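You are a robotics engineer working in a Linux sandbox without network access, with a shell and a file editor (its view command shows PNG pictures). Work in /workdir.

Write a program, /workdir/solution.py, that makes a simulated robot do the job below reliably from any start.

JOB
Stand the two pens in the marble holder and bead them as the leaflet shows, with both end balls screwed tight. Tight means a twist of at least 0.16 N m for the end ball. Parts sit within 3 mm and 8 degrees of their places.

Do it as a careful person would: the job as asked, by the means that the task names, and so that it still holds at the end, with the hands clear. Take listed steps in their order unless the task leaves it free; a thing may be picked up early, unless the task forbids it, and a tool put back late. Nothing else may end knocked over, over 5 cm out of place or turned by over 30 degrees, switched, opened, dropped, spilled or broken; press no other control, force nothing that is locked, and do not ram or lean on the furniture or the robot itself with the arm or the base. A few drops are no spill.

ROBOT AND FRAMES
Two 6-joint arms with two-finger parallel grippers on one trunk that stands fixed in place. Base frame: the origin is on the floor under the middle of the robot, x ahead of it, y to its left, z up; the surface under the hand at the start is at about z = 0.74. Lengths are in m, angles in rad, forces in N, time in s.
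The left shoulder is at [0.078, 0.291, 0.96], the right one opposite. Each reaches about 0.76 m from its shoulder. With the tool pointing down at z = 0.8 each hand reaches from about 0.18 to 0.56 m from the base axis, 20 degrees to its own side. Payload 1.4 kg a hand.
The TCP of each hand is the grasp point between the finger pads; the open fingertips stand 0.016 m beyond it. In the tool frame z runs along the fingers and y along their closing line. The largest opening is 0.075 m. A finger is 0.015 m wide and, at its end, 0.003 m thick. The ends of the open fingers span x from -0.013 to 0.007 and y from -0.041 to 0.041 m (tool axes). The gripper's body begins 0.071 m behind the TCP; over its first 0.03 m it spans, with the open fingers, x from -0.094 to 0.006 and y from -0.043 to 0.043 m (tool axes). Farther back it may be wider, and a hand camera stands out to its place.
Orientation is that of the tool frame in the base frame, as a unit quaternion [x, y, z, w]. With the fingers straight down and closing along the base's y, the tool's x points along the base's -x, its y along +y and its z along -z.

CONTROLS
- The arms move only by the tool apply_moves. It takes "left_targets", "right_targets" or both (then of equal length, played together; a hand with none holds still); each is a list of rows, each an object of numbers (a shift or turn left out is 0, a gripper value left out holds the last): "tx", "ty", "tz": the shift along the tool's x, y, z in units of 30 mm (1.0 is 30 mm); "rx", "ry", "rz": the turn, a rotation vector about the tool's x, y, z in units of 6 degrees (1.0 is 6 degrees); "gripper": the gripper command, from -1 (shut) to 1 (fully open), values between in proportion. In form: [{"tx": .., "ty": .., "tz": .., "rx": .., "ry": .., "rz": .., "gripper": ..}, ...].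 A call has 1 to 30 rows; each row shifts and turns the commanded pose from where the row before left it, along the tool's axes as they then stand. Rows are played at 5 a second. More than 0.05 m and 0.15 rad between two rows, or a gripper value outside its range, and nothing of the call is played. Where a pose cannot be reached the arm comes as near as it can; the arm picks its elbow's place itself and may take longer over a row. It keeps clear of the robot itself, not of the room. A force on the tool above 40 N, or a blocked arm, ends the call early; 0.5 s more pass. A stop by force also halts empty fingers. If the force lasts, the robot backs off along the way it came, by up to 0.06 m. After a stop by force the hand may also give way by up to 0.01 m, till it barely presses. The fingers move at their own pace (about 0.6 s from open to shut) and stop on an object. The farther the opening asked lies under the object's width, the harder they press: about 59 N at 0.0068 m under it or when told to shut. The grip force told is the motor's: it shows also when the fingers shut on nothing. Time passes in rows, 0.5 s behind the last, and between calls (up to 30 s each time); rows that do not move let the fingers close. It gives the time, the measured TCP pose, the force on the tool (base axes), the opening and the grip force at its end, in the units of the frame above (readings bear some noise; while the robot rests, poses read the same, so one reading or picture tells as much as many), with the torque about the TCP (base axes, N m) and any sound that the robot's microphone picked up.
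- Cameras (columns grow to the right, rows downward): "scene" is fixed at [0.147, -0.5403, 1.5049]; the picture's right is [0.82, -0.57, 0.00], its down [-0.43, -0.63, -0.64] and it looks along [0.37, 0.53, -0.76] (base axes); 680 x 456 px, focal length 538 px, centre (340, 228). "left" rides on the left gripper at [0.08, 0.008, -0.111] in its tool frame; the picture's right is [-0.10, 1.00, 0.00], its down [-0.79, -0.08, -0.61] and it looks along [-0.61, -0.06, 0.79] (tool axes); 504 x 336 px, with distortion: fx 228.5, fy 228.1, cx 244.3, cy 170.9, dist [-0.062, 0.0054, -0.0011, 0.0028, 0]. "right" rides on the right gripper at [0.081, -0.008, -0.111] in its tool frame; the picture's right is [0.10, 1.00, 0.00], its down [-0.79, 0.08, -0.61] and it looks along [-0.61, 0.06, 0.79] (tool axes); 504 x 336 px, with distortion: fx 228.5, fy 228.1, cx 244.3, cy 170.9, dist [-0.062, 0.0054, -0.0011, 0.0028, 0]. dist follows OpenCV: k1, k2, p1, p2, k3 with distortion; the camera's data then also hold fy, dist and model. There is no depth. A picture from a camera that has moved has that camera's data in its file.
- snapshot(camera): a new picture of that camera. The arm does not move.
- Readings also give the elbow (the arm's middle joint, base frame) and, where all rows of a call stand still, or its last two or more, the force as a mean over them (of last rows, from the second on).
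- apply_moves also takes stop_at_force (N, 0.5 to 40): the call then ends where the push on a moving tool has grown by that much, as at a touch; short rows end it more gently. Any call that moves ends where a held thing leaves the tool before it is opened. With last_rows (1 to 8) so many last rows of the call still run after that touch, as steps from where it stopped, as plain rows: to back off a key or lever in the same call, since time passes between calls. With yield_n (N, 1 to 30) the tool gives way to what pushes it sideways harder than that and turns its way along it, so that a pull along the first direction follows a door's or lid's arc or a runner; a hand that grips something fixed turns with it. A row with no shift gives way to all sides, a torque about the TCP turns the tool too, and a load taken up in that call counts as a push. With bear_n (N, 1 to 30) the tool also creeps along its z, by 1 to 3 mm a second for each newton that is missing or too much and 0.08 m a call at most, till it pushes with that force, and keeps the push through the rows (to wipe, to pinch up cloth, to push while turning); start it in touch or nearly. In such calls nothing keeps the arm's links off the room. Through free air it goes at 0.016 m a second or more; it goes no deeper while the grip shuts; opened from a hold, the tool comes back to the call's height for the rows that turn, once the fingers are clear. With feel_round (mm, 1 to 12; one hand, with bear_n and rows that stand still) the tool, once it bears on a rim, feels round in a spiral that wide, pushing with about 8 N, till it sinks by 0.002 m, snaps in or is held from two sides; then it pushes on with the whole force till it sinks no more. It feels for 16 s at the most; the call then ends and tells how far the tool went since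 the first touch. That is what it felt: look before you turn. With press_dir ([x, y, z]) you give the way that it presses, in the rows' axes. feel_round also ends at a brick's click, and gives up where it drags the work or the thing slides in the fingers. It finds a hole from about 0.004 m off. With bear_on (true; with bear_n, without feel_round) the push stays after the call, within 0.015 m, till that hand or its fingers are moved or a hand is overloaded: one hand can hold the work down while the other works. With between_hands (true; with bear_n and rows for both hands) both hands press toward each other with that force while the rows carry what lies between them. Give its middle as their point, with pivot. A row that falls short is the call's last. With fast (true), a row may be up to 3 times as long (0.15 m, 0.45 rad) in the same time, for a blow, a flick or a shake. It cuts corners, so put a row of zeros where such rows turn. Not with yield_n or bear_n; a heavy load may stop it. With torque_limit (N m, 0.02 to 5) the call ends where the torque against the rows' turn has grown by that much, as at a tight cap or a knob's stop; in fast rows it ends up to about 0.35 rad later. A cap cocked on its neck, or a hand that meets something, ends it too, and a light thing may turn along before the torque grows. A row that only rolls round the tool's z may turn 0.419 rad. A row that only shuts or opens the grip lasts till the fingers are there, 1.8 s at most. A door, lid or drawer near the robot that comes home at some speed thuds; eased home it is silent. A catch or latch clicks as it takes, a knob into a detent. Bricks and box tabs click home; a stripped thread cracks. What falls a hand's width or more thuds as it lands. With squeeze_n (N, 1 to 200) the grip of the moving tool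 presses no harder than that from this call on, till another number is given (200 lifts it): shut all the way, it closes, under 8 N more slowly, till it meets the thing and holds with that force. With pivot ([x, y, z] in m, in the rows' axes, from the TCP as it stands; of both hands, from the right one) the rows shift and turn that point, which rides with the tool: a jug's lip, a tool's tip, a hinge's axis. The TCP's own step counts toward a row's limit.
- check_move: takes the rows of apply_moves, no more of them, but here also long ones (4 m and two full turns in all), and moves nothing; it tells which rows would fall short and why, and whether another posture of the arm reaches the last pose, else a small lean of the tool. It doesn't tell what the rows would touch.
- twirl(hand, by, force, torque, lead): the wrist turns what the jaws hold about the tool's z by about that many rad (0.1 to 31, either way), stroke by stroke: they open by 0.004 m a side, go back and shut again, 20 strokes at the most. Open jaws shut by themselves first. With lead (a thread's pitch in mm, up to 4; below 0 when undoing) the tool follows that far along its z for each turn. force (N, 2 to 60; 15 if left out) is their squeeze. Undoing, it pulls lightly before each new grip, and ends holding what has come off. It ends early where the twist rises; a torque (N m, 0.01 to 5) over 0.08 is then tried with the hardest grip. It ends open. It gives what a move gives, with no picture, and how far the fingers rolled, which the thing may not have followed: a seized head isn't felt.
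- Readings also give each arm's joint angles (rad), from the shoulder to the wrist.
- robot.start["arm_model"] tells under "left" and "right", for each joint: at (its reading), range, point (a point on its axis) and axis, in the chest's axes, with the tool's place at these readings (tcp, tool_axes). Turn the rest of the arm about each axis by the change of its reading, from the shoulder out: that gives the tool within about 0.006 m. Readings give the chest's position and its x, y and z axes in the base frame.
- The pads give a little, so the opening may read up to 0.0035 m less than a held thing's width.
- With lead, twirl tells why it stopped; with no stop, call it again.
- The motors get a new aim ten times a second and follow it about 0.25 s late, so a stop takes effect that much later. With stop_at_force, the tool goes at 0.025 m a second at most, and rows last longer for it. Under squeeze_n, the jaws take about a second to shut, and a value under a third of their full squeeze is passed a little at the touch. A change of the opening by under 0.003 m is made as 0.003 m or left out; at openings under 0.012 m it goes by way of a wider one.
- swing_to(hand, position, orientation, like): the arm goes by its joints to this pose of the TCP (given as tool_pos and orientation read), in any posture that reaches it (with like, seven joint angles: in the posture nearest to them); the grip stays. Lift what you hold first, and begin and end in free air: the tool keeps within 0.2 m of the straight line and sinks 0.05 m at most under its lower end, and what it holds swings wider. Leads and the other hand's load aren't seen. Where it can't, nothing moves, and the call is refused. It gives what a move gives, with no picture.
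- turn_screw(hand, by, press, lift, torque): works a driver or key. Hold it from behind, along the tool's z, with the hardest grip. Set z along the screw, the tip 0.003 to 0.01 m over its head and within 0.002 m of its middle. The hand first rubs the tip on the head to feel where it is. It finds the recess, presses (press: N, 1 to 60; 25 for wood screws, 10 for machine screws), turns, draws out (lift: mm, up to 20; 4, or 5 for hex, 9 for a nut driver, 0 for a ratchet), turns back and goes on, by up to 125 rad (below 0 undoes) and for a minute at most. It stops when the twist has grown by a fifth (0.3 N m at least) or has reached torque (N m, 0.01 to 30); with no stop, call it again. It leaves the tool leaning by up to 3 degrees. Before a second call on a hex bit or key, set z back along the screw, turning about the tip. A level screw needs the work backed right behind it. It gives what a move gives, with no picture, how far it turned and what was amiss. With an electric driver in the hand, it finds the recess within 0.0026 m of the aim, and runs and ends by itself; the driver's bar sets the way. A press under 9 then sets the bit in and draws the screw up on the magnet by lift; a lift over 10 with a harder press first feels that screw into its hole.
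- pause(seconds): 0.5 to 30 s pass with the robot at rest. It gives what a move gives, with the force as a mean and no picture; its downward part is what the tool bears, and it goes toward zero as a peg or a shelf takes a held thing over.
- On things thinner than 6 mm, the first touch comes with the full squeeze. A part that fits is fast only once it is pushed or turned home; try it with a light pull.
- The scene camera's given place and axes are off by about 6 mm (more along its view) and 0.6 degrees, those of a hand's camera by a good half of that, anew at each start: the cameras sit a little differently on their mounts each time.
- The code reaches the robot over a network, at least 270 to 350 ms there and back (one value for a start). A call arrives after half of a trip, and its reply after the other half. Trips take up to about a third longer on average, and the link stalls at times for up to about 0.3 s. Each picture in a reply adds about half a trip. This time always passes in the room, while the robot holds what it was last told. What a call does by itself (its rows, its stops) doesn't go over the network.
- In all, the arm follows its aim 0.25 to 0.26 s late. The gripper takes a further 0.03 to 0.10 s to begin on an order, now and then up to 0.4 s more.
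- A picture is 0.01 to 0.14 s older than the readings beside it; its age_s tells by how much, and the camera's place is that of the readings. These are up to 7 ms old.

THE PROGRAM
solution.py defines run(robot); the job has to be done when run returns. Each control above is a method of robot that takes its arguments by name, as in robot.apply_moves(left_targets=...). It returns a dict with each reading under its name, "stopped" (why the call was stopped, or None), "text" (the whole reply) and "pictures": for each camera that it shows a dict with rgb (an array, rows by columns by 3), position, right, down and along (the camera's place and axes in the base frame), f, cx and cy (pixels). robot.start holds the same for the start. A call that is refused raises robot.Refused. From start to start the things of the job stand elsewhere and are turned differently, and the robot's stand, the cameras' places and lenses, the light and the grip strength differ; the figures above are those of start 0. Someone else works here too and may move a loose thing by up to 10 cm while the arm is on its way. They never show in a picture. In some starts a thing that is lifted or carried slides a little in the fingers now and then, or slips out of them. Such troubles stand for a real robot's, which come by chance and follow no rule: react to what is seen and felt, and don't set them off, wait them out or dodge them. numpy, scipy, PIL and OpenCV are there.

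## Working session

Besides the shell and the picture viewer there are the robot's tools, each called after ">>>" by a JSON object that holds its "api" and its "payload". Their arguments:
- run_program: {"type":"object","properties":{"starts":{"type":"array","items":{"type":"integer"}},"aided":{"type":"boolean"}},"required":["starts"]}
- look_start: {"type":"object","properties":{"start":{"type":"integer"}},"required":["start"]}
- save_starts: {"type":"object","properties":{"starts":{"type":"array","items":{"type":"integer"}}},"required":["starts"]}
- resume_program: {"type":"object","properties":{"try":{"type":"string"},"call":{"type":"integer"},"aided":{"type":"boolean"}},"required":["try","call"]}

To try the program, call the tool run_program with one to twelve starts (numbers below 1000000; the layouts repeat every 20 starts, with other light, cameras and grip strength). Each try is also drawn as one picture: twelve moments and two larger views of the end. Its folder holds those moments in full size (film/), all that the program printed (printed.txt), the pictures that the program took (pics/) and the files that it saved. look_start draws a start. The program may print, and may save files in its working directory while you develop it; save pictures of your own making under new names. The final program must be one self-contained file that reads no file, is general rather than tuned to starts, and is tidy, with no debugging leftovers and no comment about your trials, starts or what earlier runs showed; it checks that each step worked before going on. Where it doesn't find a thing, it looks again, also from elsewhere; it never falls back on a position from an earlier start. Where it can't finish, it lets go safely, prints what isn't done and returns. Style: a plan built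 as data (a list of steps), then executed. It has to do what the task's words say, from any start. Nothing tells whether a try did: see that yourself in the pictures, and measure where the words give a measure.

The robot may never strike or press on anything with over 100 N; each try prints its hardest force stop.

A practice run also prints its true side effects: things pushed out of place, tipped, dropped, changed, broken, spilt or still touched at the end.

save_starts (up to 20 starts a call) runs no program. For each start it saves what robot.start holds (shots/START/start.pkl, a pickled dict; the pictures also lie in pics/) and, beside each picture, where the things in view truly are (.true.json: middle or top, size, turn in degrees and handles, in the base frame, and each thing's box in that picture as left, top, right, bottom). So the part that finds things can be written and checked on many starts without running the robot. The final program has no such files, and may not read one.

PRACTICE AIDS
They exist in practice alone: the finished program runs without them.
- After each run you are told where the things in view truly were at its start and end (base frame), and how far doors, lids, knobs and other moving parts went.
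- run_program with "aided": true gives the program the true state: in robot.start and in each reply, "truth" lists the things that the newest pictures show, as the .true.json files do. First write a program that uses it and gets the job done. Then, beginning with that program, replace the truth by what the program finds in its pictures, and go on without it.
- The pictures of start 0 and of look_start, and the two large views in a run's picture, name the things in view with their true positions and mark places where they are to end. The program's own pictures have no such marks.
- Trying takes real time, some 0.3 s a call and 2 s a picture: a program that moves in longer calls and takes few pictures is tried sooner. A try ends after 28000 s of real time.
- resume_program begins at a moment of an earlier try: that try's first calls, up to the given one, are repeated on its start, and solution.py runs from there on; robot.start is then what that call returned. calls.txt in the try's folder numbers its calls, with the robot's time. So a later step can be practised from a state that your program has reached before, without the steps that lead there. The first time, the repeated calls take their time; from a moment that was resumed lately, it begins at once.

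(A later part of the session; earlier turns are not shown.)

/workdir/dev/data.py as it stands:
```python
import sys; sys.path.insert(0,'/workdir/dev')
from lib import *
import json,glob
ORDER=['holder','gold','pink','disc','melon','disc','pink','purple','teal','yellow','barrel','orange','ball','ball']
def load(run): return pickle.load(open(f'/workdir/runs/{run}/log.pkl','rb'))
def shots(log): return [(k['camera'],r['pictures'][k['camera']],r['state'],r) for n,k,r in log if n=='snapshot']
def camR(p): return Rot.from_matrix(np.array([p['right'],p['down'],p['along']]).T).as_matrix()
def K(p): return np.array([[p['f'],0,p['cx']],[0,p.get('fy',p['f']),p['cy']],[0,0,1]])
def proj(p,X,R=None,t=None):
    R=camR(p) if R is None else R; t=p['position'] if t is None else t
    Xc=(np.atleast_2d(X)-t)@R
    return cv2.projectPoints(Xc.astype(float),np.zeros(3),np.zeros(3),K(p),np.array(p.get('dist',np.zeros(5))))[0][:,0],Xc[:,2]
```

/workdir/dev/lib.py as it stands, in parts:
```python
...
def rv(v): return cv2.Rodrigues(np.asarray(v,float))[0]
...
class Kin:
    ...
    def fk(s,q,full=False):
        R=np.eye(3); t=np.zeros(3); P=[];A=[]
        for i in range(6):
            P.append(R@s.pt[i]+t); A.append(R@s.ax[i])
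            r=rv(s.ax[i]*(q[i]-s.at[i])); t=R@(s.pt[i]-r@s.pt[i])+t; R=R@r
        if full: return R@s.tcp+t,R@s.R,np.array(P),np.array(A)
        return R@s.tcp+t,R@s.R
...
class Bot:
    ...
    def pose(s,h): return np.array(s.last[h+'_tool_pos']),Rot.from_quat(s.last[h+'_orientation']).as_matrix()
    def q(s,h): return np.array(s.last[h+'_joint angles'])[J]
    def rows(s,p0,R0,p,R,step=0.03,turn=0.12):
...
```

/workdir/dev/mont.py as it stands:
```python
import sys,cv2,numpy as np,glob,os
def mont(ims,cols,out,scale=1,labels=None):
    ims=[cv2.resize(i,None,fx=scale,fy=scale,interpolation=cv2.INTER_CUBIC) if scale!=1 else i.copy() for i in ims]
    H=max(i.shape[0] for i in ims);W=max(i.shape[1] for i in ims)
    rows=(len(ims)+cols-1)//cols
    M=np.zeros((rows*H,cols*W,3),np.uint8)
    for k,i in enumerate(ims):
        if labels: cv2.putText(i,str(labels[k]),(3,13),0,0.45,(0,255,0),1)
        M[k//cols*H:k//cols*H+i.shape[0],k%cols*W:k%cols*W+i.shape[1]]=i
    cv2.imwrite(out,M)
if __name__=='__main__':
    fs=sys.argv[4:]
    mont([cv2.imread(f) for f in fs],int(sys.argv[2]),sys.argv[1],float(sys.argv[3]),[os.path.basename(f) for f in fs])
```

View /workdir/tmp/a.png

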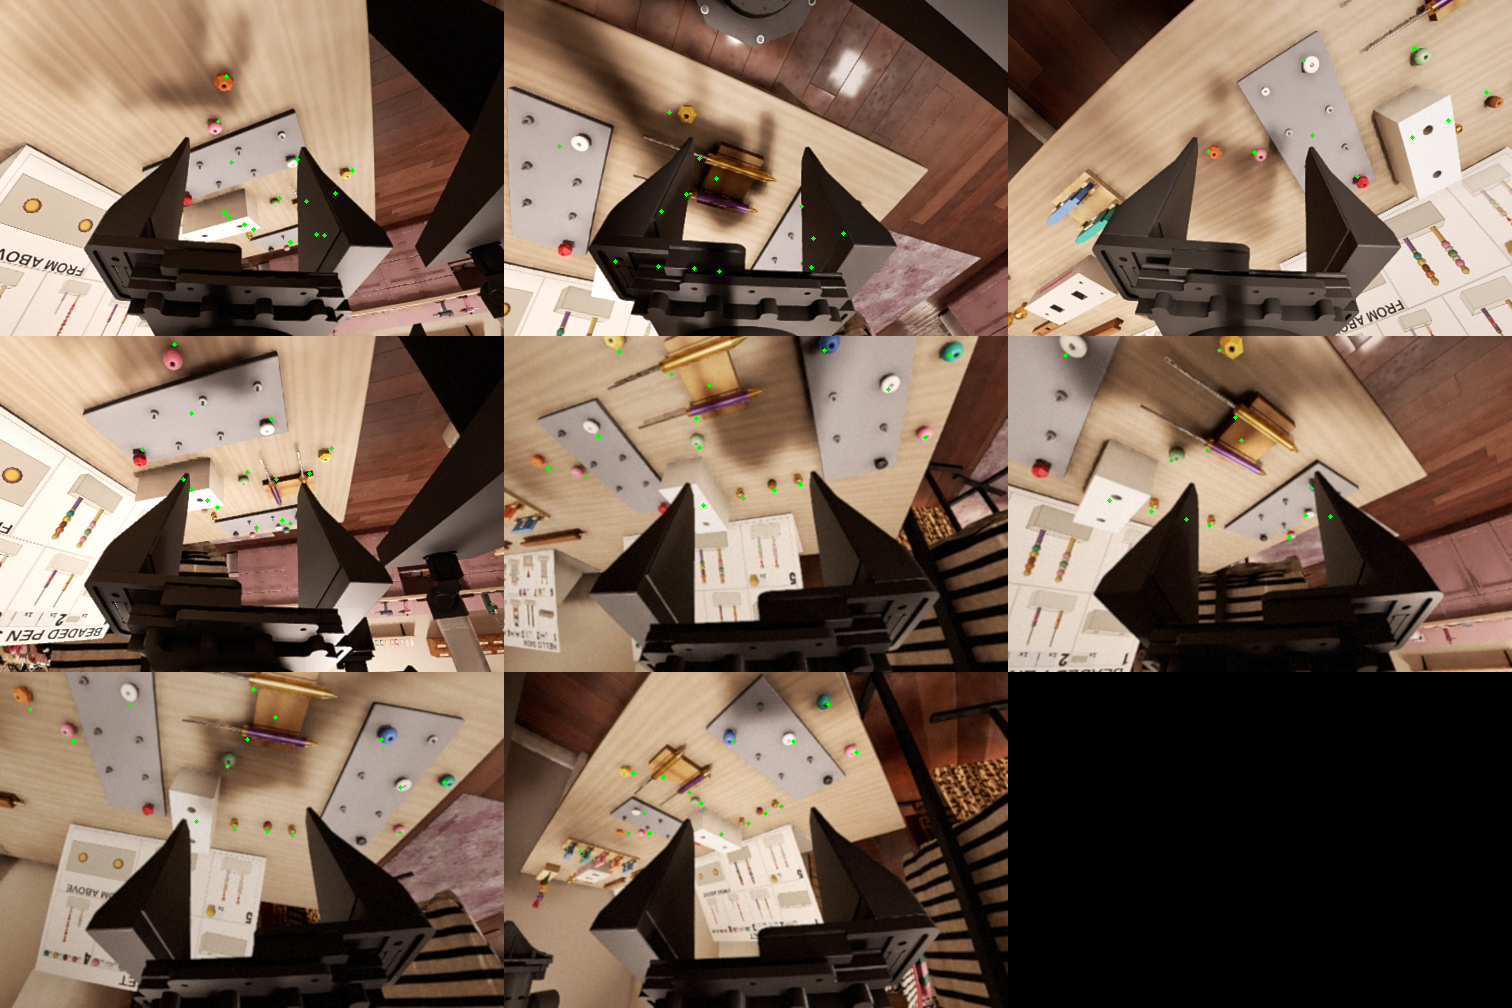

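```bash
cd /workdir; cat > dev/gt.py <<'EOF'
"""offline: true camera poses from truth + coloured blobs"""
from data import *
from scipy.optimize import least_squares
from scipy import ndimage as ndi
def gripmask(S,h):
    ims=np.array([p['rgb'].max(2) for c,p,st,r in S if c==h and st[h+'_gripper_width']>0.07]).astype(float)
    m=(np.percentile(ims,85,axis=0)<120)
    m=ndi.binary_closing(m,iterations=4); m[-8:,120:380]=True
    l,n=ndi.label(m); m=l==l[-10,250]
    return ndi.binary_dilation(ndi.binary_fill_holes(m),iterations=2)
def chroma(rgb):
    f=np.log(rgb.astype(np.float32)+10)
    return np.dstack([f[...,0]-f[...,1],f[...,2]-f[...,1],f[...,1]])
DIRS={'pink':(0.6,0.8,0),'melon':(-1,0,0),'teal':(-0.8,0.3,0),'yellow':(0,-0.7,0),'orange':(0.5,-0.4,0),'blue':(-0.4,0.5,0),'red':(0.7,0,0),'disc':(0,0,0.6),'barrel':(0.5,-0.4,-0.1),'ball':(0.1,-0.7,0)}
RAD={'pink':.0087,'melon':.0092,'teal':.0087,'yellow':.0092,'orange':.0092,'blue':.0087,'red':.0092,'disc':.0075,'barrel':.0082,'ball':.0078}
def things(log):
    T={}
    for n,k,r in log:
        for i,t in enumerate(r.get('truth',[])):
            if i<14: nm=ORDER[i]
            elif t['name']=='spare bead' and t['size'][2]>0.012: nm='red' if t['size'][0]>0.019 else 'blue'
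            else: continue
            T.setdefault((nm,i if i<14 else 0),np.array(t['centre']))
    return [(k[0],v) for k,v in T.items() if k[0] in RAD]
def patch(p,F,X,R,t,rad,half,n):
    d=X-t; d/=np.linalg.norm(d); a=np.cross(d,[0,0,1.]); a/=np.linalg.norm(a); b=np.cross(d,a)
    g=np.linspace(-half,half,n)*rad
    P=X+g[None,:,None]*a+g[:,None,None]*b
    uv,z=proj(p,P.reshape(-1,3),R,t)
    uv=uv.reshape(n,n,2).astype(np.float32)
    return [cv2.remap(f,uv[...,0],uv[...,1],cv2.INTER_LINEAR,borderValue=0) for f in F],uv
g=np.hypot(*np.mgrid[-12:13,-12:13])/8
KIN=np.clip((1-g)*8+.5,0,1)*(g>0.4); KIN/=KIN.sum(); KOUT=np.clip((g-1)*8+.5,0,1)*np.clip((1.45-g)*8+.5,0,1); KOUT/=KOUT.sum()
def find(p,C,valid,nm,X,R,t,search):
    uv,z=proj(p,X,R,t)
    if z[0]<0.03 or np.linalg.norm((X-t)@R)/z[0]>2 or not(-20<uv[0,0]<524 and -20<uv[0,1]<356): return None
    s=int(np.ceil(search*np.linalg.norm(X-t)/RAD[nm]*8))+1; n=2*(s+12)+1
    (c,v),uv=patch(p,[C,valid],X,R,t,RAD[nm],(s+12)/8,n)
    f=c@np.array(DIRS[nm],np.float32)
    sc=cv2.filter2D(f,-1,KIN-KOUT)[12:-12,12:-12]; ok=cv2.filter2D(v,-1,(KIN+KOUT)/2)[12:-12,12:-12]>0.97
    i,j=np.unravel_index(np.argmax(np.where(ok,sc,-9)),sc.shape)
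    if not ok[i,j] or sc[i,j]<0.1 or min(i,j)==0 or max(i,j)==2*s or sc[i,j]<sc[i-1:i+2,j-1:j+2].max(): return None
    di=0.5*(sc[i-1,j]-sc[i+1,j])/(sc[i-1,j]-2*sc[i,j]+sc[i+1,j]); dj=0.5*(sc[i,j-1]-sc[i,j+1])/(sc[i,j-1]-2*sc[i,j]+sc[i,j+1])
    return np.array([ndi.map_coordinates(uv[...,k],[[i+12+di],[j+12+dj]],order=1)[0] for k in(0,1)])
def solve(p,mask,T):
    C=chroma(p['rgb']); valid=(~mask).astype(np.float32); R0=camR(p); t0=p['position']; x=np.zeros(6)
    for search,fs in[(0.11,4),(0.04,1),(0.015,0.5)]:
        R=rv(x[:3])@R0; t=t0+x[3:]
        O=[(nm,X,find(p,C,valid,nm,X,R,t,search)) for nm,X in T if search<0.1 or nm not in('disc','barrel','ball')]
        O=[o for o in O if o[2] is not None]
        if len(O)<3: return None
        XX=np.array([o[1] for o in O]); U=np.array([o[2] for o in O])
        def res(x): return np.r_[(proj(p,XX,rv(x[:3])@R0,t0+x[3:])[0]-U).ravel(),x[:3]/0.06*.3,x[3:]/0.015*.3]
        s=least_squares(res,x,loss='cauchy',f_scale=fs,x_scale=0.01); x=s.x
    e=np.linalg.norm(s.fun[:-6].reshape(-1,2),axis=1)
    return x,[o for o,ee in zip(O,e) if ee<1.5],e,np.sqrt(np.diag(np.linalg.inv(s.jac.T@s.jac)))*0.4
if __name__=='__main__':
    for run in sys.argv[1:]:
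        log=load(run); S=shots(log); T=things(log); out=[]
        for h in('right','left'):
            m=gripmask(S,h)
            for i,(c,p,st,r) in enumerate(S):
                if c!=h: continue
                s=solve(p,m,T)
                if s is None or len(s[1])<3: continue
                x,O,e,sd=s; out.append((h,i,x,O,sd))
                if len(O)>=5: print(run,h[0],i,np.round(np.array(st[h+'_joint angles'])[J],2),len(O),'rot',np.round(np.degrees(x[:3]),1),'t',np.round(x[3:]*1e3,1),'e%.2f'%np.median(e),'sd%.1f'%(sd[3:].max()*1e3))
        pickle.dump(out,open(f'/workdir/runs/{run}/gt.pkl','wb'))
EOF
cd dev; time python3 gt.py 004_start0 004_start7 004_start14
```

```text
004_start0 r 1 [ 0.57 -0.18  2.    1.16  1.12 -0.9 ] 6 rot [ 1.5 -0.2  1.6] t [6.8 5.5 1.2] e0.22 sd4.3
004_start0 r 2 [0.28 0.55 1.31 1.23 1.5  0.83] 6 rot [ 1.6 -0.8  1.5] t [-4.5 -8.1 -0.8] e0.10 sd2.2
004_start0 r 3 [0.92 0.15 1.75 1.06 1.88 0.98] 12 rot [0.5 1.3 1.5] t [-0.3 -3.4  0.3] e0.49 sd1.9
004_start0 r 4 [ 0.56 -0.44  2.53  0.62  1.58  0.22] 9 rot [0.8 0.1 1.9] t [ 4.6 -4.1  0.9] e0.55 sd1.2
004_start0 r 5 [ 0.83 -0.1   2.26  0.85  2.    1.03] 9 rot [0.9 1.1 1.2] t [-1.2 -5.   1.6] e0.47 sd1.7
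004_start0 r 6 [0.53 0.36 1.59 1.25 1.46 0.63] 9 rot [ 1.4 -0.3  1.1] t [-0.  -3.8 -3. ] e0.41 sd2.4
004_start0 r 7 [-0.18  0.24  1.8   0.88  1.09 -0.84] 8 rot [ 0.9 -2.   1.3] t [ 4.3 -3.8 -1.6] e0.69 sd1.8
004_start0 r 8 [0.76 0.44 1.6  0.64 1.74 0.25] 6 rot [0.3 0.5 2.2] t [ 4.8 -5.3 -0.9] e0.77 sd1.7
004_start0 r 9 [0.69 0.54 1.52 0.81 1.77 0.51] 7 rot [1.  0.3 1.9] t [ 1.7 -7.4 -3.1] e0.52 sd1.9
004_start0 r 10 [ 0.19  0.45  1.4   1.35  1.31 -1.09] 7 rot [ 1.2 -0.9  1.1] t [ 6.6  4.3 -2.1] e0.20 sd2.3
004_start0 r 11 [ 0.61 -0.07  2.16  0.83  1.68  1.2 ] 9 rot [0.9 0.2 1.5] t [-3.7 -4.4 -0.7] e0.44 sd1.1
004_start0 r 12 [ 0.04 -0.37  2.49  0.68  1.49 -0.2 ] 12 rot [ 0.7 -1.3  1.7] t [ 2.  -4.1 -1.1] e0.48 sd1.5
004_start0 r 13 [ 0.46 -0.04  2.23  0.44  1.49  0.14] 8 rot [ 0.5 -0.8  1.9] t [ 2.4 -4.4 -1.6] e0.81 sd2.5
004_start0 r 14 [ 0.18  0.48  1.63  1.    1.71 -0.66] 9 rot [ 1.5 -0.5  1.2] t [ 4.2 -2.4 -3.4] e0.64 sd1.4
004_start0 r 15 [ 0.22  0.09  2.    1.    1.47 -0.77] 8 rot [ 1.5 -1.   1.2] t [ 4.  -0.4 -3.8] e0.36 sd2.9
004_start0 r 16 [0.74 0.17 1.84 0.96 1.8  0.63] 11 rot [0.8 0.7 1.5] t [ 0.6 -3.5 -0.3] e0.45 sd1.8
004_start0 l 17 [ 0.67 -0.2   2.34  0.5   1.48 -0.45] 8 rot [-0.1 -0.   3.8] t [-11.6  -3.6  -2.1] e0.30 sd1.6
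004_start0 l 18 [ 0.78 -0.38  2.47  0.62  1.43  0.04] 10 rot [ 0.2 -0.3  4. ] t [-9.9 -6.5 -2. ] e0.25 sd1.4
004_start0 l 19 [ 0.88 -0.04  2.15  0.92  1.92  1.51] 7 rot [-0.9 -2.2  3.5] t [ 5.3 -7.4 -3.8] e0.42 sd3.3
004_start0 l 20 [1.1  0.53 1.3  1.4  1.73 0.9 ] 9 rot [-0.5 -2.7  3.3] t [ -5.7  -8.  -10.6] e0.47 sd2.3
004_start0 l 22 [-0.    0.04  2.07  0.94  1.46 -0.52] 8 rot [ 1.2 -0.3  3.5] t [-8.  -8.5  0.5] e0.36 sd2.7
004_start0 l 23 [0.5  0.28 1.94 0.69 1.64 0.82] 7 rot [-0.3 -0.3  3.7] t [ 3.2 -9.5 -0.6] e0.25 sd1.8
004_start0 l 24 [0.21 0.46 1.66 1.03 1.48 0.93] 6 rot [ 1.5 -0.7  3.7] t [ 4.6 -9.8 -4.3] e0.19 sd2.9
004_start0 l 25 [0.54 0.   1.98 1.23 1.51 0.25] 8 rot [ 1.5 -1.7  3.4] t [ -6.8 -11.1  -2.8] e0.48 sd3.1
004_start0 l 26 [0.88 0.3  1.54 1.38 1.61 0.61] 9 rot [ 0.7 -2.6  3.5] t [ -7.9 -11.5  -7.7] e0.28 sd2.3
004_start0 l 27 [0.6  0.   1.84 1.03 1.72 0.16] 9 rot [-0.  -1.2  3.7] t [ -6.8 -10.9  -2.7] e0.29 sd2.3
004_start0 l 28 [ 0.39 -0.27  2.52  0.44  1.69 -0.01] 11 rot [-0.6 -1.1  3.6] t [-6.8 -9.5 -3.7] e0.43 sd1.1
004_start0 l 29 [0.47 0.34 1.76 0.92 1.68 1.04] 6 rot [ 1.  -1.5  3.8] t [  2.9 -12.2  -5.6] e0.55 sd3.6
004_start0 l 30 [-0.04 -0.49  2.32  1.16  1.37 -1.11] 8 rot [ 0.9 -0.4  3.6] t [-13.1  -3.   -1.2] e0.16 sd3.1
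004_start0 l 31 [ 0.71  0.56  1.16  0.94  1.47 -0.43] 5 rot [-0.7 -0.4  3.8] t [-15.2  -0.7  -6.4] e0.11 sd3.6
004_start0 l 32 [ 0.67  0.72  0.98  1.13  1.45 -0.68] 5 rot [ 1.  -0.6  3.8] t [-15.6  -4.7   0.6] e0.23 sd3.9
004_start7 r 2 [0.33 0.05 2.14 0.76 1.43 0.  ] 8 rot [-2.2  2.4  1. ] t [ 3.  -3.7  9.2] e0.27 sd2.0
004_start7 r 3 [0.52 0.15 1.92 1.21 1.55 1.11] 6 rot [-2.6  0.8  1. ] t [1.3 1.  3. ] e0.24 sd3.0
004_start7 r 4 [-0.02 -0.08  1.91  1.27  1.32 -1.06] 9 rot [-0.8  2.   1.3] t [ 3.2 -0.7  4.6] e0.38 sd4.5
004_start7 r 6 [ 0.23 -0.01  2.    0.99  1.61 -0.72] 5 rot [-1.4  1.1  1.3] t [-0.6 -1.8  1.3] e0.19 sd4.8
004_start7 r 7 [0.09 0.   2.23 0.55 1.63 0.31] 7 rot [-1.2  1.7  1.2] t [-4.3 -0.4  0.9] e0.35 sd1.5
004_start7 r 8 [ 0.96  0.83  1.    1.4   1.74 -0.38] 5 rot [-3.   0.5  1. ] t [ 6.3 -1.7  6.6] e0.18 sd3.9
004_start7 r 9 [0.1  0.35 1.77 1.04 1.42 0.81] 6 rot [-1.3  1.7  1.3] t [ 0.3 -0.2  4.6] e0.30 sd2.5
004_start7 r 10 [0.72 0.08 1.88 1.14 1.58 1.57] 8 rot [-3.1  0.9  1.3] t [-0.3 -2.1 -0.7] e0.23 sd4.3
004_start7 r 12 [0.65 0.56 1.58 0.98 1.39 1.  ] 7 rot [-3.   0.4  0.9] t [ 0.9 -3.2  1.5] e0.21 sd1.6
004_start7 r 13 [ 0.14  0.15  2.    0.76  1.13 -0.95] 8 rot [-1.7  2.4  0.9] t [ 3.  -4.5  4.5] e0.57 sd1.7
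004_start7 r 15 [ 0.47 -0.11  2.21  0.94  1.43 -0.26] 5 rot [-2.6  3.1  1.1] t [11.8 -5.2 13.4] e0.13 sd3.4
004_start7 r 16 [0.47 0.26 1.57 1.13 1.46 0.33] 11 rot [-2.6  1.2  0.8] t [-1.3 -4.   5.6] e0.46 sd2.3
004_start7 l 17 [0.55 0.35 1.66 0.87 1.58 0.32] 10 rot [ 0.3 -2.2  1.8] t [-1.9 -7.6 -4.8] e0.25 sd1.2
004_start7 l 18 [ 0.64 -0.51  2.64  0.69  1.98  0.73] 7 rot [-0.6 -3.2  1.7] t [ 0.3 -7.1 -8. ] e0.28 sd2.8
004_start7 l 19 [ 0.58 -0.51  2.63  0.68  1.92  0.55] 6 rot [-0.4 -3.1  1.8] t [-0.3 -7.6 -8.4] e0.23 sd3.0
004_start7 l 21 [0.88 0.59 1.45 1.18 1.89 1.68] 6 rot [-0.3 -4.1  1. ] t [ -3.4  -4.  -11.7] e0.56 sd3.0
004_start7 l 22 [ 0.18 -0.04  2.01  0.84  1.31 -0.79] 8 rot [ 0.8 -1.5  1.9] t [-5.6 -6.2  0.9] e0.11 sd1.4
004_start7 l 23 [0.55 0.36 1.58 0.93 1.84 0.89] 7 rot [-0.  -2.9  1.5] t [-1.2 -4.5 -6.4] e0.23 sd1.9
004_start7 l 24 [ 0.61  0.8   1.02  1.22  1.61 -0.16] 7 rot [ 0.5 -2.5  1.9] t [-7.5 -9.4 -4.3] e0.28 sd1.9
004_start7 l 25 [0.67 0.47 1.4  1.05 1.63 0.88] 12 rot [ 0.2 -2.2  1.7] t [-0.1 -6.4 -5.9] e0.27 sd1.1
004_start7 l 26 [ 0.48  0.57  1.33  1.1   1.5  -0.84] 7 rot [ 0.8 -1.4  1.5] t [-5.2 -9.1 -0.2] e0.39 sd2.0
004_start7 l 27 [0.54 0.24 1.74 1.13 1.51 0.74] 9 rot [ 1.  -2.5  1.6] t [-1.2 -7.2 -7.7] e0.31 sd1.6
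004_start7 l 28 [0.59 0.25 1.57 0.88 1.61 0.37] 9 rot [-0.1 -1.8  2. ] t [-1.2 -8.3 -2.4] e0.23 sd1.9
004_start7 l 29 [ 0.1  -0.26  2.14  0.88  1.28 -0.47] 12 rot [ 0.8 -1.5  2. ] t [-3.9 -6.6 -0.2] e0.19 sd1.6
004_start7 l 30 [ 0.37 -0.17  2.11  1.15  1.6  -0.38] 8 rot [ 1.  -2.7  1.5] t [ -6.3 -10.5  -4.6] e0.28 sd3.3
004_start7 l 31 [0.7  0.06 1.95 0.68 1.7  0.12] 10 rot [-0.3 -2.   2. ] t [ -3.7 -10.4  -2.3] e0.24 sd1.7
004_start7 l 32 [ 0.54  0.08  2.05  0.5   1.48 -0.44] 7 rot [ 0.1 -1.8  2.2] t [-7.3 -9.5  0.8] e0.20 sd1.9
004_start14 r 2 [ 0.17 -0.11  2.32  0.92  1.7  -0.58] 6 rot [ 1.9 -2.3 -1.5] t [-9.6  0.6  7.1] e0.86 sd5.0
004_start14 r 4 [ 0.98 -0.11  2.15  0.65  1.52 -0.23] 9 rot [ 2.7  0.2 -0.8] t [-12.7  -4.2   7.2] e0.51 sd2.8
004_start14 r 6 [ 0.04 -0.22  2.12  0.88  1.48 -0.28] 8 rot [ 1.9 -3.2 -1.1] t [-16.    1.4   3.2] e0.19 sd1.7
004_start14 r 7 [ 0.65 -0.04  2.08  1.12  1.39 -0.76] 10 rot [ 2.6 -1.6 -1.7] t [-12.5  -5.3   4.8] e0.42 sd1.7
004_start14 r 8 [ 0.74  0.79  1.02  1.44  1.41 -0.07] 8 rot [ 2.6 -1.6 -2. ] t [-13.   -1.8   3.9] e0.32 sd1.6
004_start14 r 9 [0.29 0.33 1.54 1.27 1.7  0.33] 5 rot [ 2.4 -3.2 -1.8] t [-14.5   3.8   4. ] e0.23 sd6.2
004_start14 r 10 [0.79 0.74 1.08 1.37 1.82 1.35] 6 rot [ 2.2 -2.1 -1.4] t [-13.9  13.3   4.8] e0.29 sd2.7
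004_start14 r 16 [0.82 0.36 1.54 1.14 1.78 1.3 ] 6 rot [ 2.2 -2.3 -1.2] t [-17.2  11.1   5.1] e0.39 sd5.1
004_start14 l 17 [ 0.43 -0.17  2.2   1.05  1.68  0.22] 8 rot [ 2.3 -0.2  0.5] t [1.3 1.1 1.8] e0.40 sd2.2
004_start14 l 18 [1.01 0.48 1.26 1.42 1.45 0.6 ] 9 rot [ 2.5 -1.8  0.2] t [ 3.2  3.2 -1.4] e0.46 sd2.3
004_start14 l 19 [-0.1  -0.17  2.42  0.65  1.2  -1.04] 8 rot [1.5 2.  1. ] t [-0.1 -0.4  4.4] e0.23 sd1.1
004_start14 l 21 [0.62 0.27 2.02 0.96 1.51 0.66] 8 rot [ 3.  -0.4  0.1] t [ 5.2 -0.4  0.2] e0.53 sd1.2
004_start14 l 22 [ 0.09 -0.17  2.48  0.33  1.4  -0.56] 8 rot [1.7 1.8 1.3] t [ 0.2 -1.5  4.9] e0.35 sd1.8
004_start14 l 23 [ 0.02  0.03  1.85  0.94  1.21 -1.09] 9 rot [1.7 2.  0.9] t [-0.9 -1.9  4.2] e0.28 sd2.2
004_start14 l 24 [ 0.14 -0.61  2.53  0.8   1.38 -0.62] 10 rot [1.8 1.4 1.4] t [-0.4  0.4  4. ] e0.30 sd1.1
004_start14 l 25 [0.49 0.38 1.84 0.74 1.52 0.94] 7 rot [2.7 0.8 0.9] t [4.9 1.  0. ] e0.42 sd1.9
004_start14 l 27 [ 0.44 -0.11  2.34  0.84  1.55  0.9 ] 8 rot [2.2 0.8 0.5] t [5.6 3.4 0.5] e0.26 sd1.4
004_start14 l 28 [ 0.26 -0.6   2.46  0.94  1.72  0.47] 9 rot [1.8 1.1 1.1] t [2.2 2.  2.6] e0.50 sd2.0
004_start14 l 29 [ 0.09  0.52  1.15  1.45  1.53 -0.95] 8 rot [2.2 1.4 0.5] t [ 3.3 -4.7  8.1] e0.19 sd2.5
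004_start14 l 30 [0.68 0.21 1.95 0.67 1.65 0.14] 6 rot [2.5 0.  0.9] t [2.3 1.4 3.5] e0.28 sd3.0
004_start14 l 31 [ 0.28 -0.26  2.25  1.16  1.47 -0.35] 5 rot [2.6 0.5 0.6] t [ 2.8 -0.8  6. ] e0.30 sd3.1
real	0m7.891s
user	0m7.770s
sys	0m0.256s
```

```bash
cd /workdir/dev; cat > t2.py <<'EOF'
from data import *
from scipy.optimize import least_squares
def grav(P,A,tcp):
    # rough gravity torques: upper arm, forearm, wrist, hand
    pts=[((P[1]+P[2])/2,1.4,2),((P[2]+P[3])/2,1.0,3),(P[3]*.5+P[4]*.5,0.45,4),(P[5],0.4,5),(P[5]*.6+tcp*.4,0.7,6)]
    return np.array([sum(A[i]@np.cross(c-P[i],[0,0,-9.81*m]) for c,m,n in pts if i<n) for i in range(6)])
def build(run,h):
    log=load(run); S=shots(log); G=pickle.load(open(f'/workdir/runs/{run}/gt.pkl','rb')); kin=Kin(log[0][2],h); D=[]
    qprev=None; dirs={}
    for i,(c,p,st,r) in enumerate(S):
        q=np.array(st[h+'_joint angles'])[J]
        dirs[i]=np.zeros(6) if qprev is None else np.sign(q-qprev); qprev=q
    for hh,i,x,O,sd in G:
        if hh!=h or len(O)<4: continue
        c,p,st,r=S[i]; q=np.array(st[h+'_joint angles'])[J]
        tcp,R,P,A=kin.fk(q,True)
        D.append(dict(p=p,q=q,P=P,A=A,R=R,tcp=tcp,g=grav(P,A,tcp),X=np.array([o[1] for o in O]),U=np.array([o[2] for o in O]),d=dirs[i],fkerr=tcp-st[h+'_tool_pos'],cR=camR(p)))
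    return D
def cam(d,x,model):
    dq=x['off']+x['sag']*d['g']+x['bl']*np.tanh(d['g']/0.05)+x['hy']*d['d']+x['gain']*(d['q']-[.5,.2,1.8,.9,1.57,0])
    R=rv(d['R']@x['mr'])@d['cR']; t=d['p']['position']+d['R']@x['mt']
    for i in range(5,-1,-1):
        r=rv(d['A'][i]*dq[i]); t=d['P'][i]+r@(t-d['P'][i]); R=r@R
    r=rv(x['br']); t=d['P'][0]+r@(t-d['P'][0])+x['bt']; R=r@R
    return R,t
SZ=dict(off=(6,.05),mr=(3,.006),mt=(3,.003),sag=(6,.005),bl=(6,.01),hy=(6,.01),gain=(6,.02),br=(3,.02),bt=(3,.01))
def fit(D,use):
    def un(v):
        x={k:np.zeros(n) for k,(n,s) in SZ.items()}; j=0
        for k in use: n,s=SZ[k]; x[k]=v[j:j+n]*s; j+=n
        return x
    def res(v):
        x=un(v); return np.r_[np.concatenate([(proj(d['p'],d['X'],*cam(d,x,use))[0]-d['U']).ravel() for d in D]),v*0.4]
    n=sum(SZ[k][0] for k in use)
    s=least_squares(res,np.zeros(n),loss='soft_l1',f_scale=0.7)
    return un(s.x),np.sqrt(np.mean(s.fun[:-n]**2)),np.median(np.abs(s.fun[:-n]))
if __name__=='__main__':
  for run in['004_start0','004_start7','004_start14']:
    for h in('right','left'):
        D=build(run,h); print(run,h,'fkerr',np.abs([d['fkerr'] for d in D]).max(0))
        for use in(['off','mr','mt'],['off','mr','mt','br','bt'],['off','mr','mt','sag'],['off','mr','mt','hy'],['off','mr','mt','gain'],list(SZ)):
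            x,rms,med=fit(D,use); print('  ',use[3:],'%.2f %.2f'%(rms,med), '' if len(use)>3 else {k:np.round(np.degrees(x[k]) if k not in('mt','bt') else x[k]*1e3,1) for k in use})
        print('     ',{k:np.round(np.degrees(x[k]) if k not in('mt','bt') else x[k]*1e3,1).tolist() for k in use})
EOF
time python3 t2.py
```

```text
004_start0 right fkerr [0.0005 0.0004 0.0005]
   [] 0.86 0.54 {'off': array([-0.3,  0.7,  0.1, -1. , -1.9, -1.6]), 'mr': array([ 0.3, -0.1, -0. ]), 'mt': array([-1.2, -2.8, -2.9])}
   ['br', 'bt'] 0.62 0.39 
   ['sag'] 0.79 0.49 
   ['hy'] 0.85 0.53 
   ['gain'] 0.74 0.45 
   ['sag', 'bl', 'hy', 'gain', 'br', 'bt'] 0.51 0.33 
      {'off': [-0.4, -0.3, -0.5, -1.0, -2.1, -1.8], 'mr': [0.1, 0.2, 0.1], 'mt': [-3.3, -2.8, 1.7], 'sag': [0.0, 0.1, 0.1, 0.0, 0.1, 0.0], 'bl': [0.0, -0.0, -0.0, 0.1, 0.1, 0.1], 'hy': [-0.0, -0.0, -0.0, -0.0, -0.0, -0.1], 'gain': [0.1, -0.4, 0.1, -0.1, 0.0, 0.1], 'br': [-0.4, -0.7, -0.1], 'bt': [-3.8, -1.4, 0.9]}
004_start0 left fkerr [0.0005 0.0005 0.0004]
   [] 0.67 0.40 {'off': array([ 0.4,  0.6,  0.3, -1. ,  1.5,  3.9]), 'mr': array([ 0. , -0.1,  0. ]), 'mt': array([ 2.1, -2.4, -3.9])}
   ['br', 'bt'] 0.61 0.32 
   ['sag'] 0.62 0.37 
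   ['hy'] 0.62 0.35 
   ['gain'] 0.56 0.33 
   ['sag', 'bl', 'hy', 'gain', 'br', 'bt'] 0.42 0.26 
      {'off': [0.5, -0.1, 0.1, -0.3, 1.6, 4.0], 'mr': [-0.1, 0.0, 0.0], 'mt': [-0.3, -3.0, 0.7], 'sag': [0.0, 0.1, -0.0, 0.2, 0.0, -0.0], 'bl': [0.0, -0.0, 0.0, 0.1, -0.2, -0.2], 'hy': [-0.0, -0.0, 0.0, 0.0, -0.0, 0.0], 'gain': [-0.3, -0.8, -0.2, -0.6, -2.2, -0.0], 'br': [-0.3, -1.0, -0.1], 'bt': [-2.7, 1.5, -3.5]}
004_start7 right fkerr [0.0005 0.0007 0.0005]
   [] 1.97 0.92 {'off': array([-0.3,  2.2, -1.5,  2.4,  1. , -1.3]), 'mr': array([-0.1,  0.2, -0. ]), 'mt': array([ -1.4,  -0.5, -11.3])}
   ['br', 'bt'] 0.60 0.40 
   ['sag'] 1.91 0.80 
   ['hy'] 1.37 0.76 
   ['gain'] 1.13 0.61 
   ['sag', 'bl', 'hy', 'gain', 'br', 'bt'] 0.50 0.32 
      {'off': [0.2, 1.2, -1.0, 3.4, 0.7, -0.9], 'mr': [-0.4, -0.3, 0.0], 'mt': [2.6, -1.7, -5.1], 'sag': [0.0, -0.0, 0.1, 0.0, 0.4, 0.0], 'bl': [-0.0, 0.0, -0.0, 0.1, -0.0, 0.3], 'hy': [-0.1, -0.1, -0.0, 0.0, -0.1, -0.0], 'gain': [0.3, 0.1, -0.2, -0.9, -0.6, -0.0], 'br': [-0.3, -1.3, 0.0], 'bt': [10.6, 2.2, -5.2]}
004_start7 left fkerr [0.0004 0.0006 0.0005]
   [] 0.79 0.50 {'off': array([ 0.6,  0.4,  0.3, -1.5,  1.5,  2. ]), 'mr': array([-0.2, -0.7,  0. ]), 'mt': array([ 0.2, -2. , -2.2])}
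   ['br', 'bt'] 0.46 0.28 
   ['sag'] 0.56 0.34 
   ['hy'] 0.73 0.46 
   ['gain'] 0.58 0.33 
   ['sag', 'bl', 'hy', 'gain', 'br', 'bt'] 0.36 0.22 
      {'off': [0.2, -0.3, -0.2, -0.5, 1.5, 1.6], 'mr': [0.0, -0.1, -0.0], 'mt': [-3.9, -0.7, 0.1], 'sag': [-0.0, 0.0, -0.1, 0.0, 0.1, 0.0], 'bl': [0.0, -0.0, -0.0, 0.1, 0.1, 0.1], 'hy': [-0.0, -0.0, -0.0, -0.0, -0.0, -0.1], 'gain': [0.0, -0.0, -0.1, -0.3, -0.2, 0.1], 'br': [0.1, -0.6, -0.0], 'bt': [-7.1, -1.9, -8.6]}
004_start14 right fkerr [0.0005 0.0004 0.0004]
   [] 1.11 0.78 {'off': array([ 0.3, -0.5,  0.3, -1.6, -1.5,  1.8]), 'mr': array([ 0.3, -1.1, -0. ]), 'mt': array([10.6, -0.1, -6.9])}
   ['br', 'bt'] 0.47 0.32 
   ['sag'] 0.92 0.51 
   ['hy'] 0.88 0.51 
   ['gain'] 0.69 0.41 
   ['sag', 'bl', 'hy', 'gain', 'br', 'bt'] 0.43 0.26 
      {'off': [-0.2, -1.2, 0.7, -1.9, -1.4, 1.6], 'mr': [-0.1, -0.3, 0.0], 'mt': [5.0, 0.5, -7.5], 'sag': [0.0, 0.1, -0.0, -0.0, 0.0, 0.0], 'bl': [0.0, -0.0, 0.0, -0.1, 0.1, 0.1], 'hy': [0.1, 0.0, 0.1, -0.0, 0.0, 0.1], 'gain': [0.0, 0.3, 0.0, -1.3, -1.1, -0.1], 'br': [-0.3, -0.4, -0.0], 'bt': [-9.0, -1.9, 0.1]}
004_start14 left fkerr [0.0005 0.0005 0.0006]
   [] 1.31 0.77 {'off': array([ 0.1,  1.1, -0.7,  1.3,  2. ,  0.5]), 'mr': array([-0.3, -0.1, -0. ]), 'mt': array([-3.6, -0.9, -4.2])}
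   ['br', 'bt'] 0.60 0.36 
   ['sag'] 0.99 0.67 
   ['hy'] 1.20 0.67 
   ['gain'] 0.83 0.53 
   ['sag', 'bl', 'hy', 'gain', 'br', 'bt'] 0.43 0.31 
      {'off': [0.5, 0.3, -0.7, 2.1, 2.0, 1.0], 'mr': [-0.1, -0.0, -0.0], 'mt': [-2.1, 0.9, -2.1], 'sag': [0.0, -0.0, 0.1, 0.2, 0.2, -0.0], 'bl': [0.0, 0.0, -0.0, 0.1, 0.0, -0.3], 'hy': [-0.0, -0.1, -0.0, 0.0, 0.0, -0.1], 'gain': [-0.0, 0.5, 0.0, -0.3, -0.8, -0.1], 'br': [-0.2, -0.7, -0.1], 'bt': [7.0, -0.6, -4.0]}
real	0m16.862s
user	0m22.616s
sys	0m0.113s
```

```bash
cd /workdir/dev; cat > t3.py <<'EOF'
from data import *
from mont import mont
P='/workdir/runs/003_start0/pics/'
def crop(f,x,y,w,h,s): return cv2.resize(cv2.imread(P+f)[y:y+h,x:x+w],None,fx=s,fy=s,interpolation=cv2.INTER_CUBIC)
a=crop('044_right.png',50,55,280,50,5)
b=np.hstack([crop('016_right.png',240,30,46,46,6),crop('020_right.png',232,96,46,46,6),crop('009_right.png',232,80,46,46,6),crop('007_right.png',222,98,46,46,6),crop('041_right.png',90,14,46,46,6)])
c=np.hstack([crop('016_right.png',376,168,46,46,6),crop('016_right.png',18,88,46,46,6),crop('007_right.png',302,62,46,46,6),crop('020_right.png',118,38,46,46,6),crop('034_right.png',240,150,46,46,6)])
d=crop('056_right.png',170,120,172,50,8)
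M=np.zeros((250+276*2+400,1400,3),np.uint8); y=0
for i in(a,b,c,d): M[y:y+i.shape[0],:i.shape[1]]=i; y+=i.shape[0]
cv2.imwrite('/workdir/tmp/a.png',M)
EOF
python3 t3.py
```

```text
(no output)
```

View /workdir/tmp/a.png

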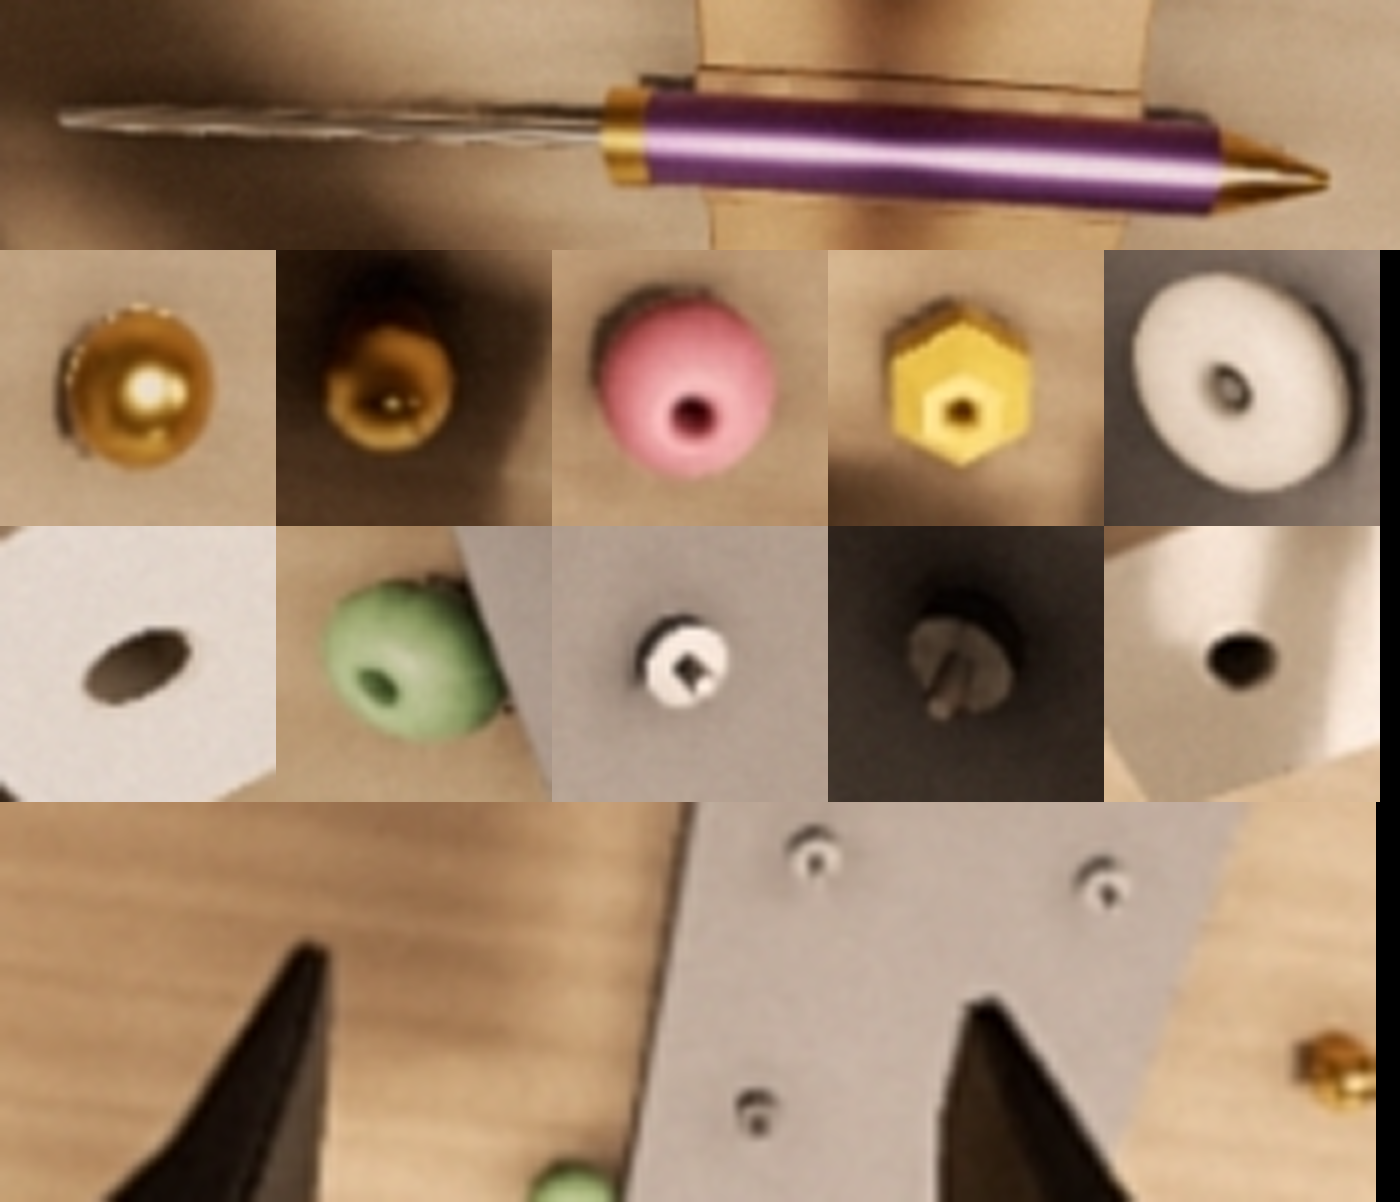

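```bash
cd /workdir/dev; cat > t4.py <<'EOF'
from data import *
from scipy import ndimage as ndi
# fingertip apexes in the start pictures
def apex(rgb,guess):
    g=np.log(rgb.astype(np.float32).sum(2)+30)
    x0,y0=int(guess[0])-20,int(guess[1])-20
    c=cv2.resize(g[y0:y0+48,x0:x0+40],None,fx=8,fy=8,interpolation=cv2.INTER_CUBIC)
    c=np.exp(c); lo=np.percentile(c,8); hi=np.percentile(c,70); m=c<(lo+hi)/2
    l,n=ndi.label(m); k=np.bincount(l[-1][l[-1]>0]).argmax(); ys,xs=np.nonzero(l==k)
    top=ys.min(); s=ys<top+12
    return np.array([(xs[s].mean()+.5)/8-.5+x0,top/8-.5+y0,hi/lo])
NOM={'left':([0.08,0.008,-0.111],[[-0.10,1,0],[-0.79,-0.08,-0.61],[-0.61,-0.06,0.79]]),}
for h,gs in(('right',[(186,138),(308,148)]),('left',[(184,146),(306,138)])):
    A=[];T=[];Rs=[]
    for s in range(20):
        d=pickle.load(open(f'/workdir/shots/{s}/start.pkl','rb')); p=d['pictures'][h]
        Rt=Rot.from_quat(d[h+'_orientation']).as_matrix(); T.append(Rt.T@(p['position']-d[h+'_tool_pos'])); Rs.append(Rt.T@camR(p))
        A.append(np.r_[apex(p['rgb'],gs[0]),apex(p['rgb'],gs[1]),p['f'],p['cx'],p['cy'],d[h+'_gripper_width']])
    A=np.array(A); print(h); print(np.round(A,1)[:,:9]); print(np.mean(T,0),np.std(T,0)); print(Rot.from_matrix(Rs).mean().as_matrix(),np.std(Rs,0).max())
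EOF
python3 t4.py
```

```text
right
[[191.9 117.5   5.5 325.7 128.6   7.3 228.5 244.3 170.9]
 [180.8 126.1   4.5 308.1 146.8   5.6 228.5 244.3 170.9]
 [195.7 117.5   3.4 314.7 143.9   6.3 228.5 244.3 170.9]
 [180.8 136.6   5.2 327.1 135.1   6.5 228.5 244.3 170.9]
 [174.4 117.5   4.4 305.8 153.8   5.2 228.5 244.3 170.9]
 [175.4 135.6   3.  298.3 145.9   7.5 228.5 244.3 170.9]
 [180.6 145.1   4.4 303.8 154.8   5.1 228.5 244.3 170.9]
 [186.4 136.1   5.1 297.1 133.9   6.6 228.5 244.3 170.9]
 [187.  143.8   4.8 305.3 153.4   5.2 228.5 244.3 170.9]
 [186.7 117.5   2.2 321.8 127.5   6.  228.5 244.3 170.9]
 [193.2 117.5   5.7 316.8 150.8   5.7 228.5 244.3 170.9]
 [188.4 117.5   2.3 308.5 152.6   7.  228.5 244.3 170.9]
 [188.4 133.2   3.7 325.6 127.5   5.6 228.5 244.3 170.9]
 [184.7 137.    2.3 305.  147.8   5.8 228.5 244.3 170.9]
 [185.5 117.5   2.9 299.2 147.    6.2 228.5 244.3 170.9]
 [179.8 134.1   1.5 301.9 144.9   6.6 228.5 244.3 170.9]
 [186.2 136.8   9.1 306.4 146.9  10.  228.5 244.3 170.9]
 [194.3 117.5   5.7 309.1 142.6   6.6 228.5 244.3 170.9]
 [167.6 134.8   4.9 301.5 152.    5.3 228.5 244.3 170.9]
 [177.3 139.    5.7 315.5 127.5   6.6 228.5 244.3 170.9]]
[ 0.0804 -0.008  -0.1113] [0.0008 0.0004 0.0004]
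[[ 0.0971 -0.7873 -0.6089]
 [ 0.9953  0.0768  0.0594]
 [ 0.     -0.6118  0.791 ]] 0.0011021548452316925
left
[[187.6 150.2   4.5 310.1 140.6   3.3 228.5 244.3 170.9]
 [170.9 148.6   4.4 309.8 117.5   3.7 228.5 244.3 170.9]
 [177.9 143.4   4.4 296.6 132.9  10.2 228.5 244.3 170.9]
 [174.8 146.9   4.  300.8 135.8   4.6 228.5 244.3 170.9]
 [182.2 148.8   4.8 302.9 138.    8.3 228.5 244.3 170.9]
 [181.9 146.8   5.8 307.6 135.2   3.6 228.5 244.3 170.9]
 [184.3 146.    8.1 317.8 117.5   7.7 228.5 244.3 170.9]
 [183.2 146.1   5.  309.2 134.4   4.  228.5 244.3 170.9]
 [165.6 138.4   5.7 304.7 135.8  11.1 228.5 244.3 170.9]
 [188.4 147.2   4.5 286.  147.6   3.6 228.5 244.3 170.9]
 [181.3 144.    4.2 286.  157.2   3.7 228.5 244.3 170.9]
 [188.  151.9   4.9 292.1 139.    3.1 228.5 244.3 170.9]
 [188.1 151.9   4.3 324.5 117.5   6.1 228.5 244.3 170.9]
 [185.6 143.8   4.6 325.3 122.5   8.4 228.5 244.3 170.9]
 [181.  144.6   4.6 302.  134.4   2.9 228.5 244.3 170.9]
 [192.3 144.    7.7 304.7 143.9   2.5 228.5 244.3 170.9]
 [170.1 137.9   4.2 317.4 117.5   4.7 228.5 244.3 170.9]
 [185.4 143.    6.3 301.  132.9   4.9 228.5 244.3 170.9]
 [186.2 146.6   5.8 322.5 117.5  10.3 228.5 244.3 170.9]
 [166.2 140.1   6.9 319.2 117.5   8.9 228.5 244.3 170.9]]
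[ 0.0803  0.0078 -0.1115] [0.0005 0.0004 0.0003]
[[-0.0971 -0.7871 -0.6091]
 [ 0.9953 -0.077  -0.0592]
 [-0.0003 -0.612   0.7909]] 0.0012578099036957072
```

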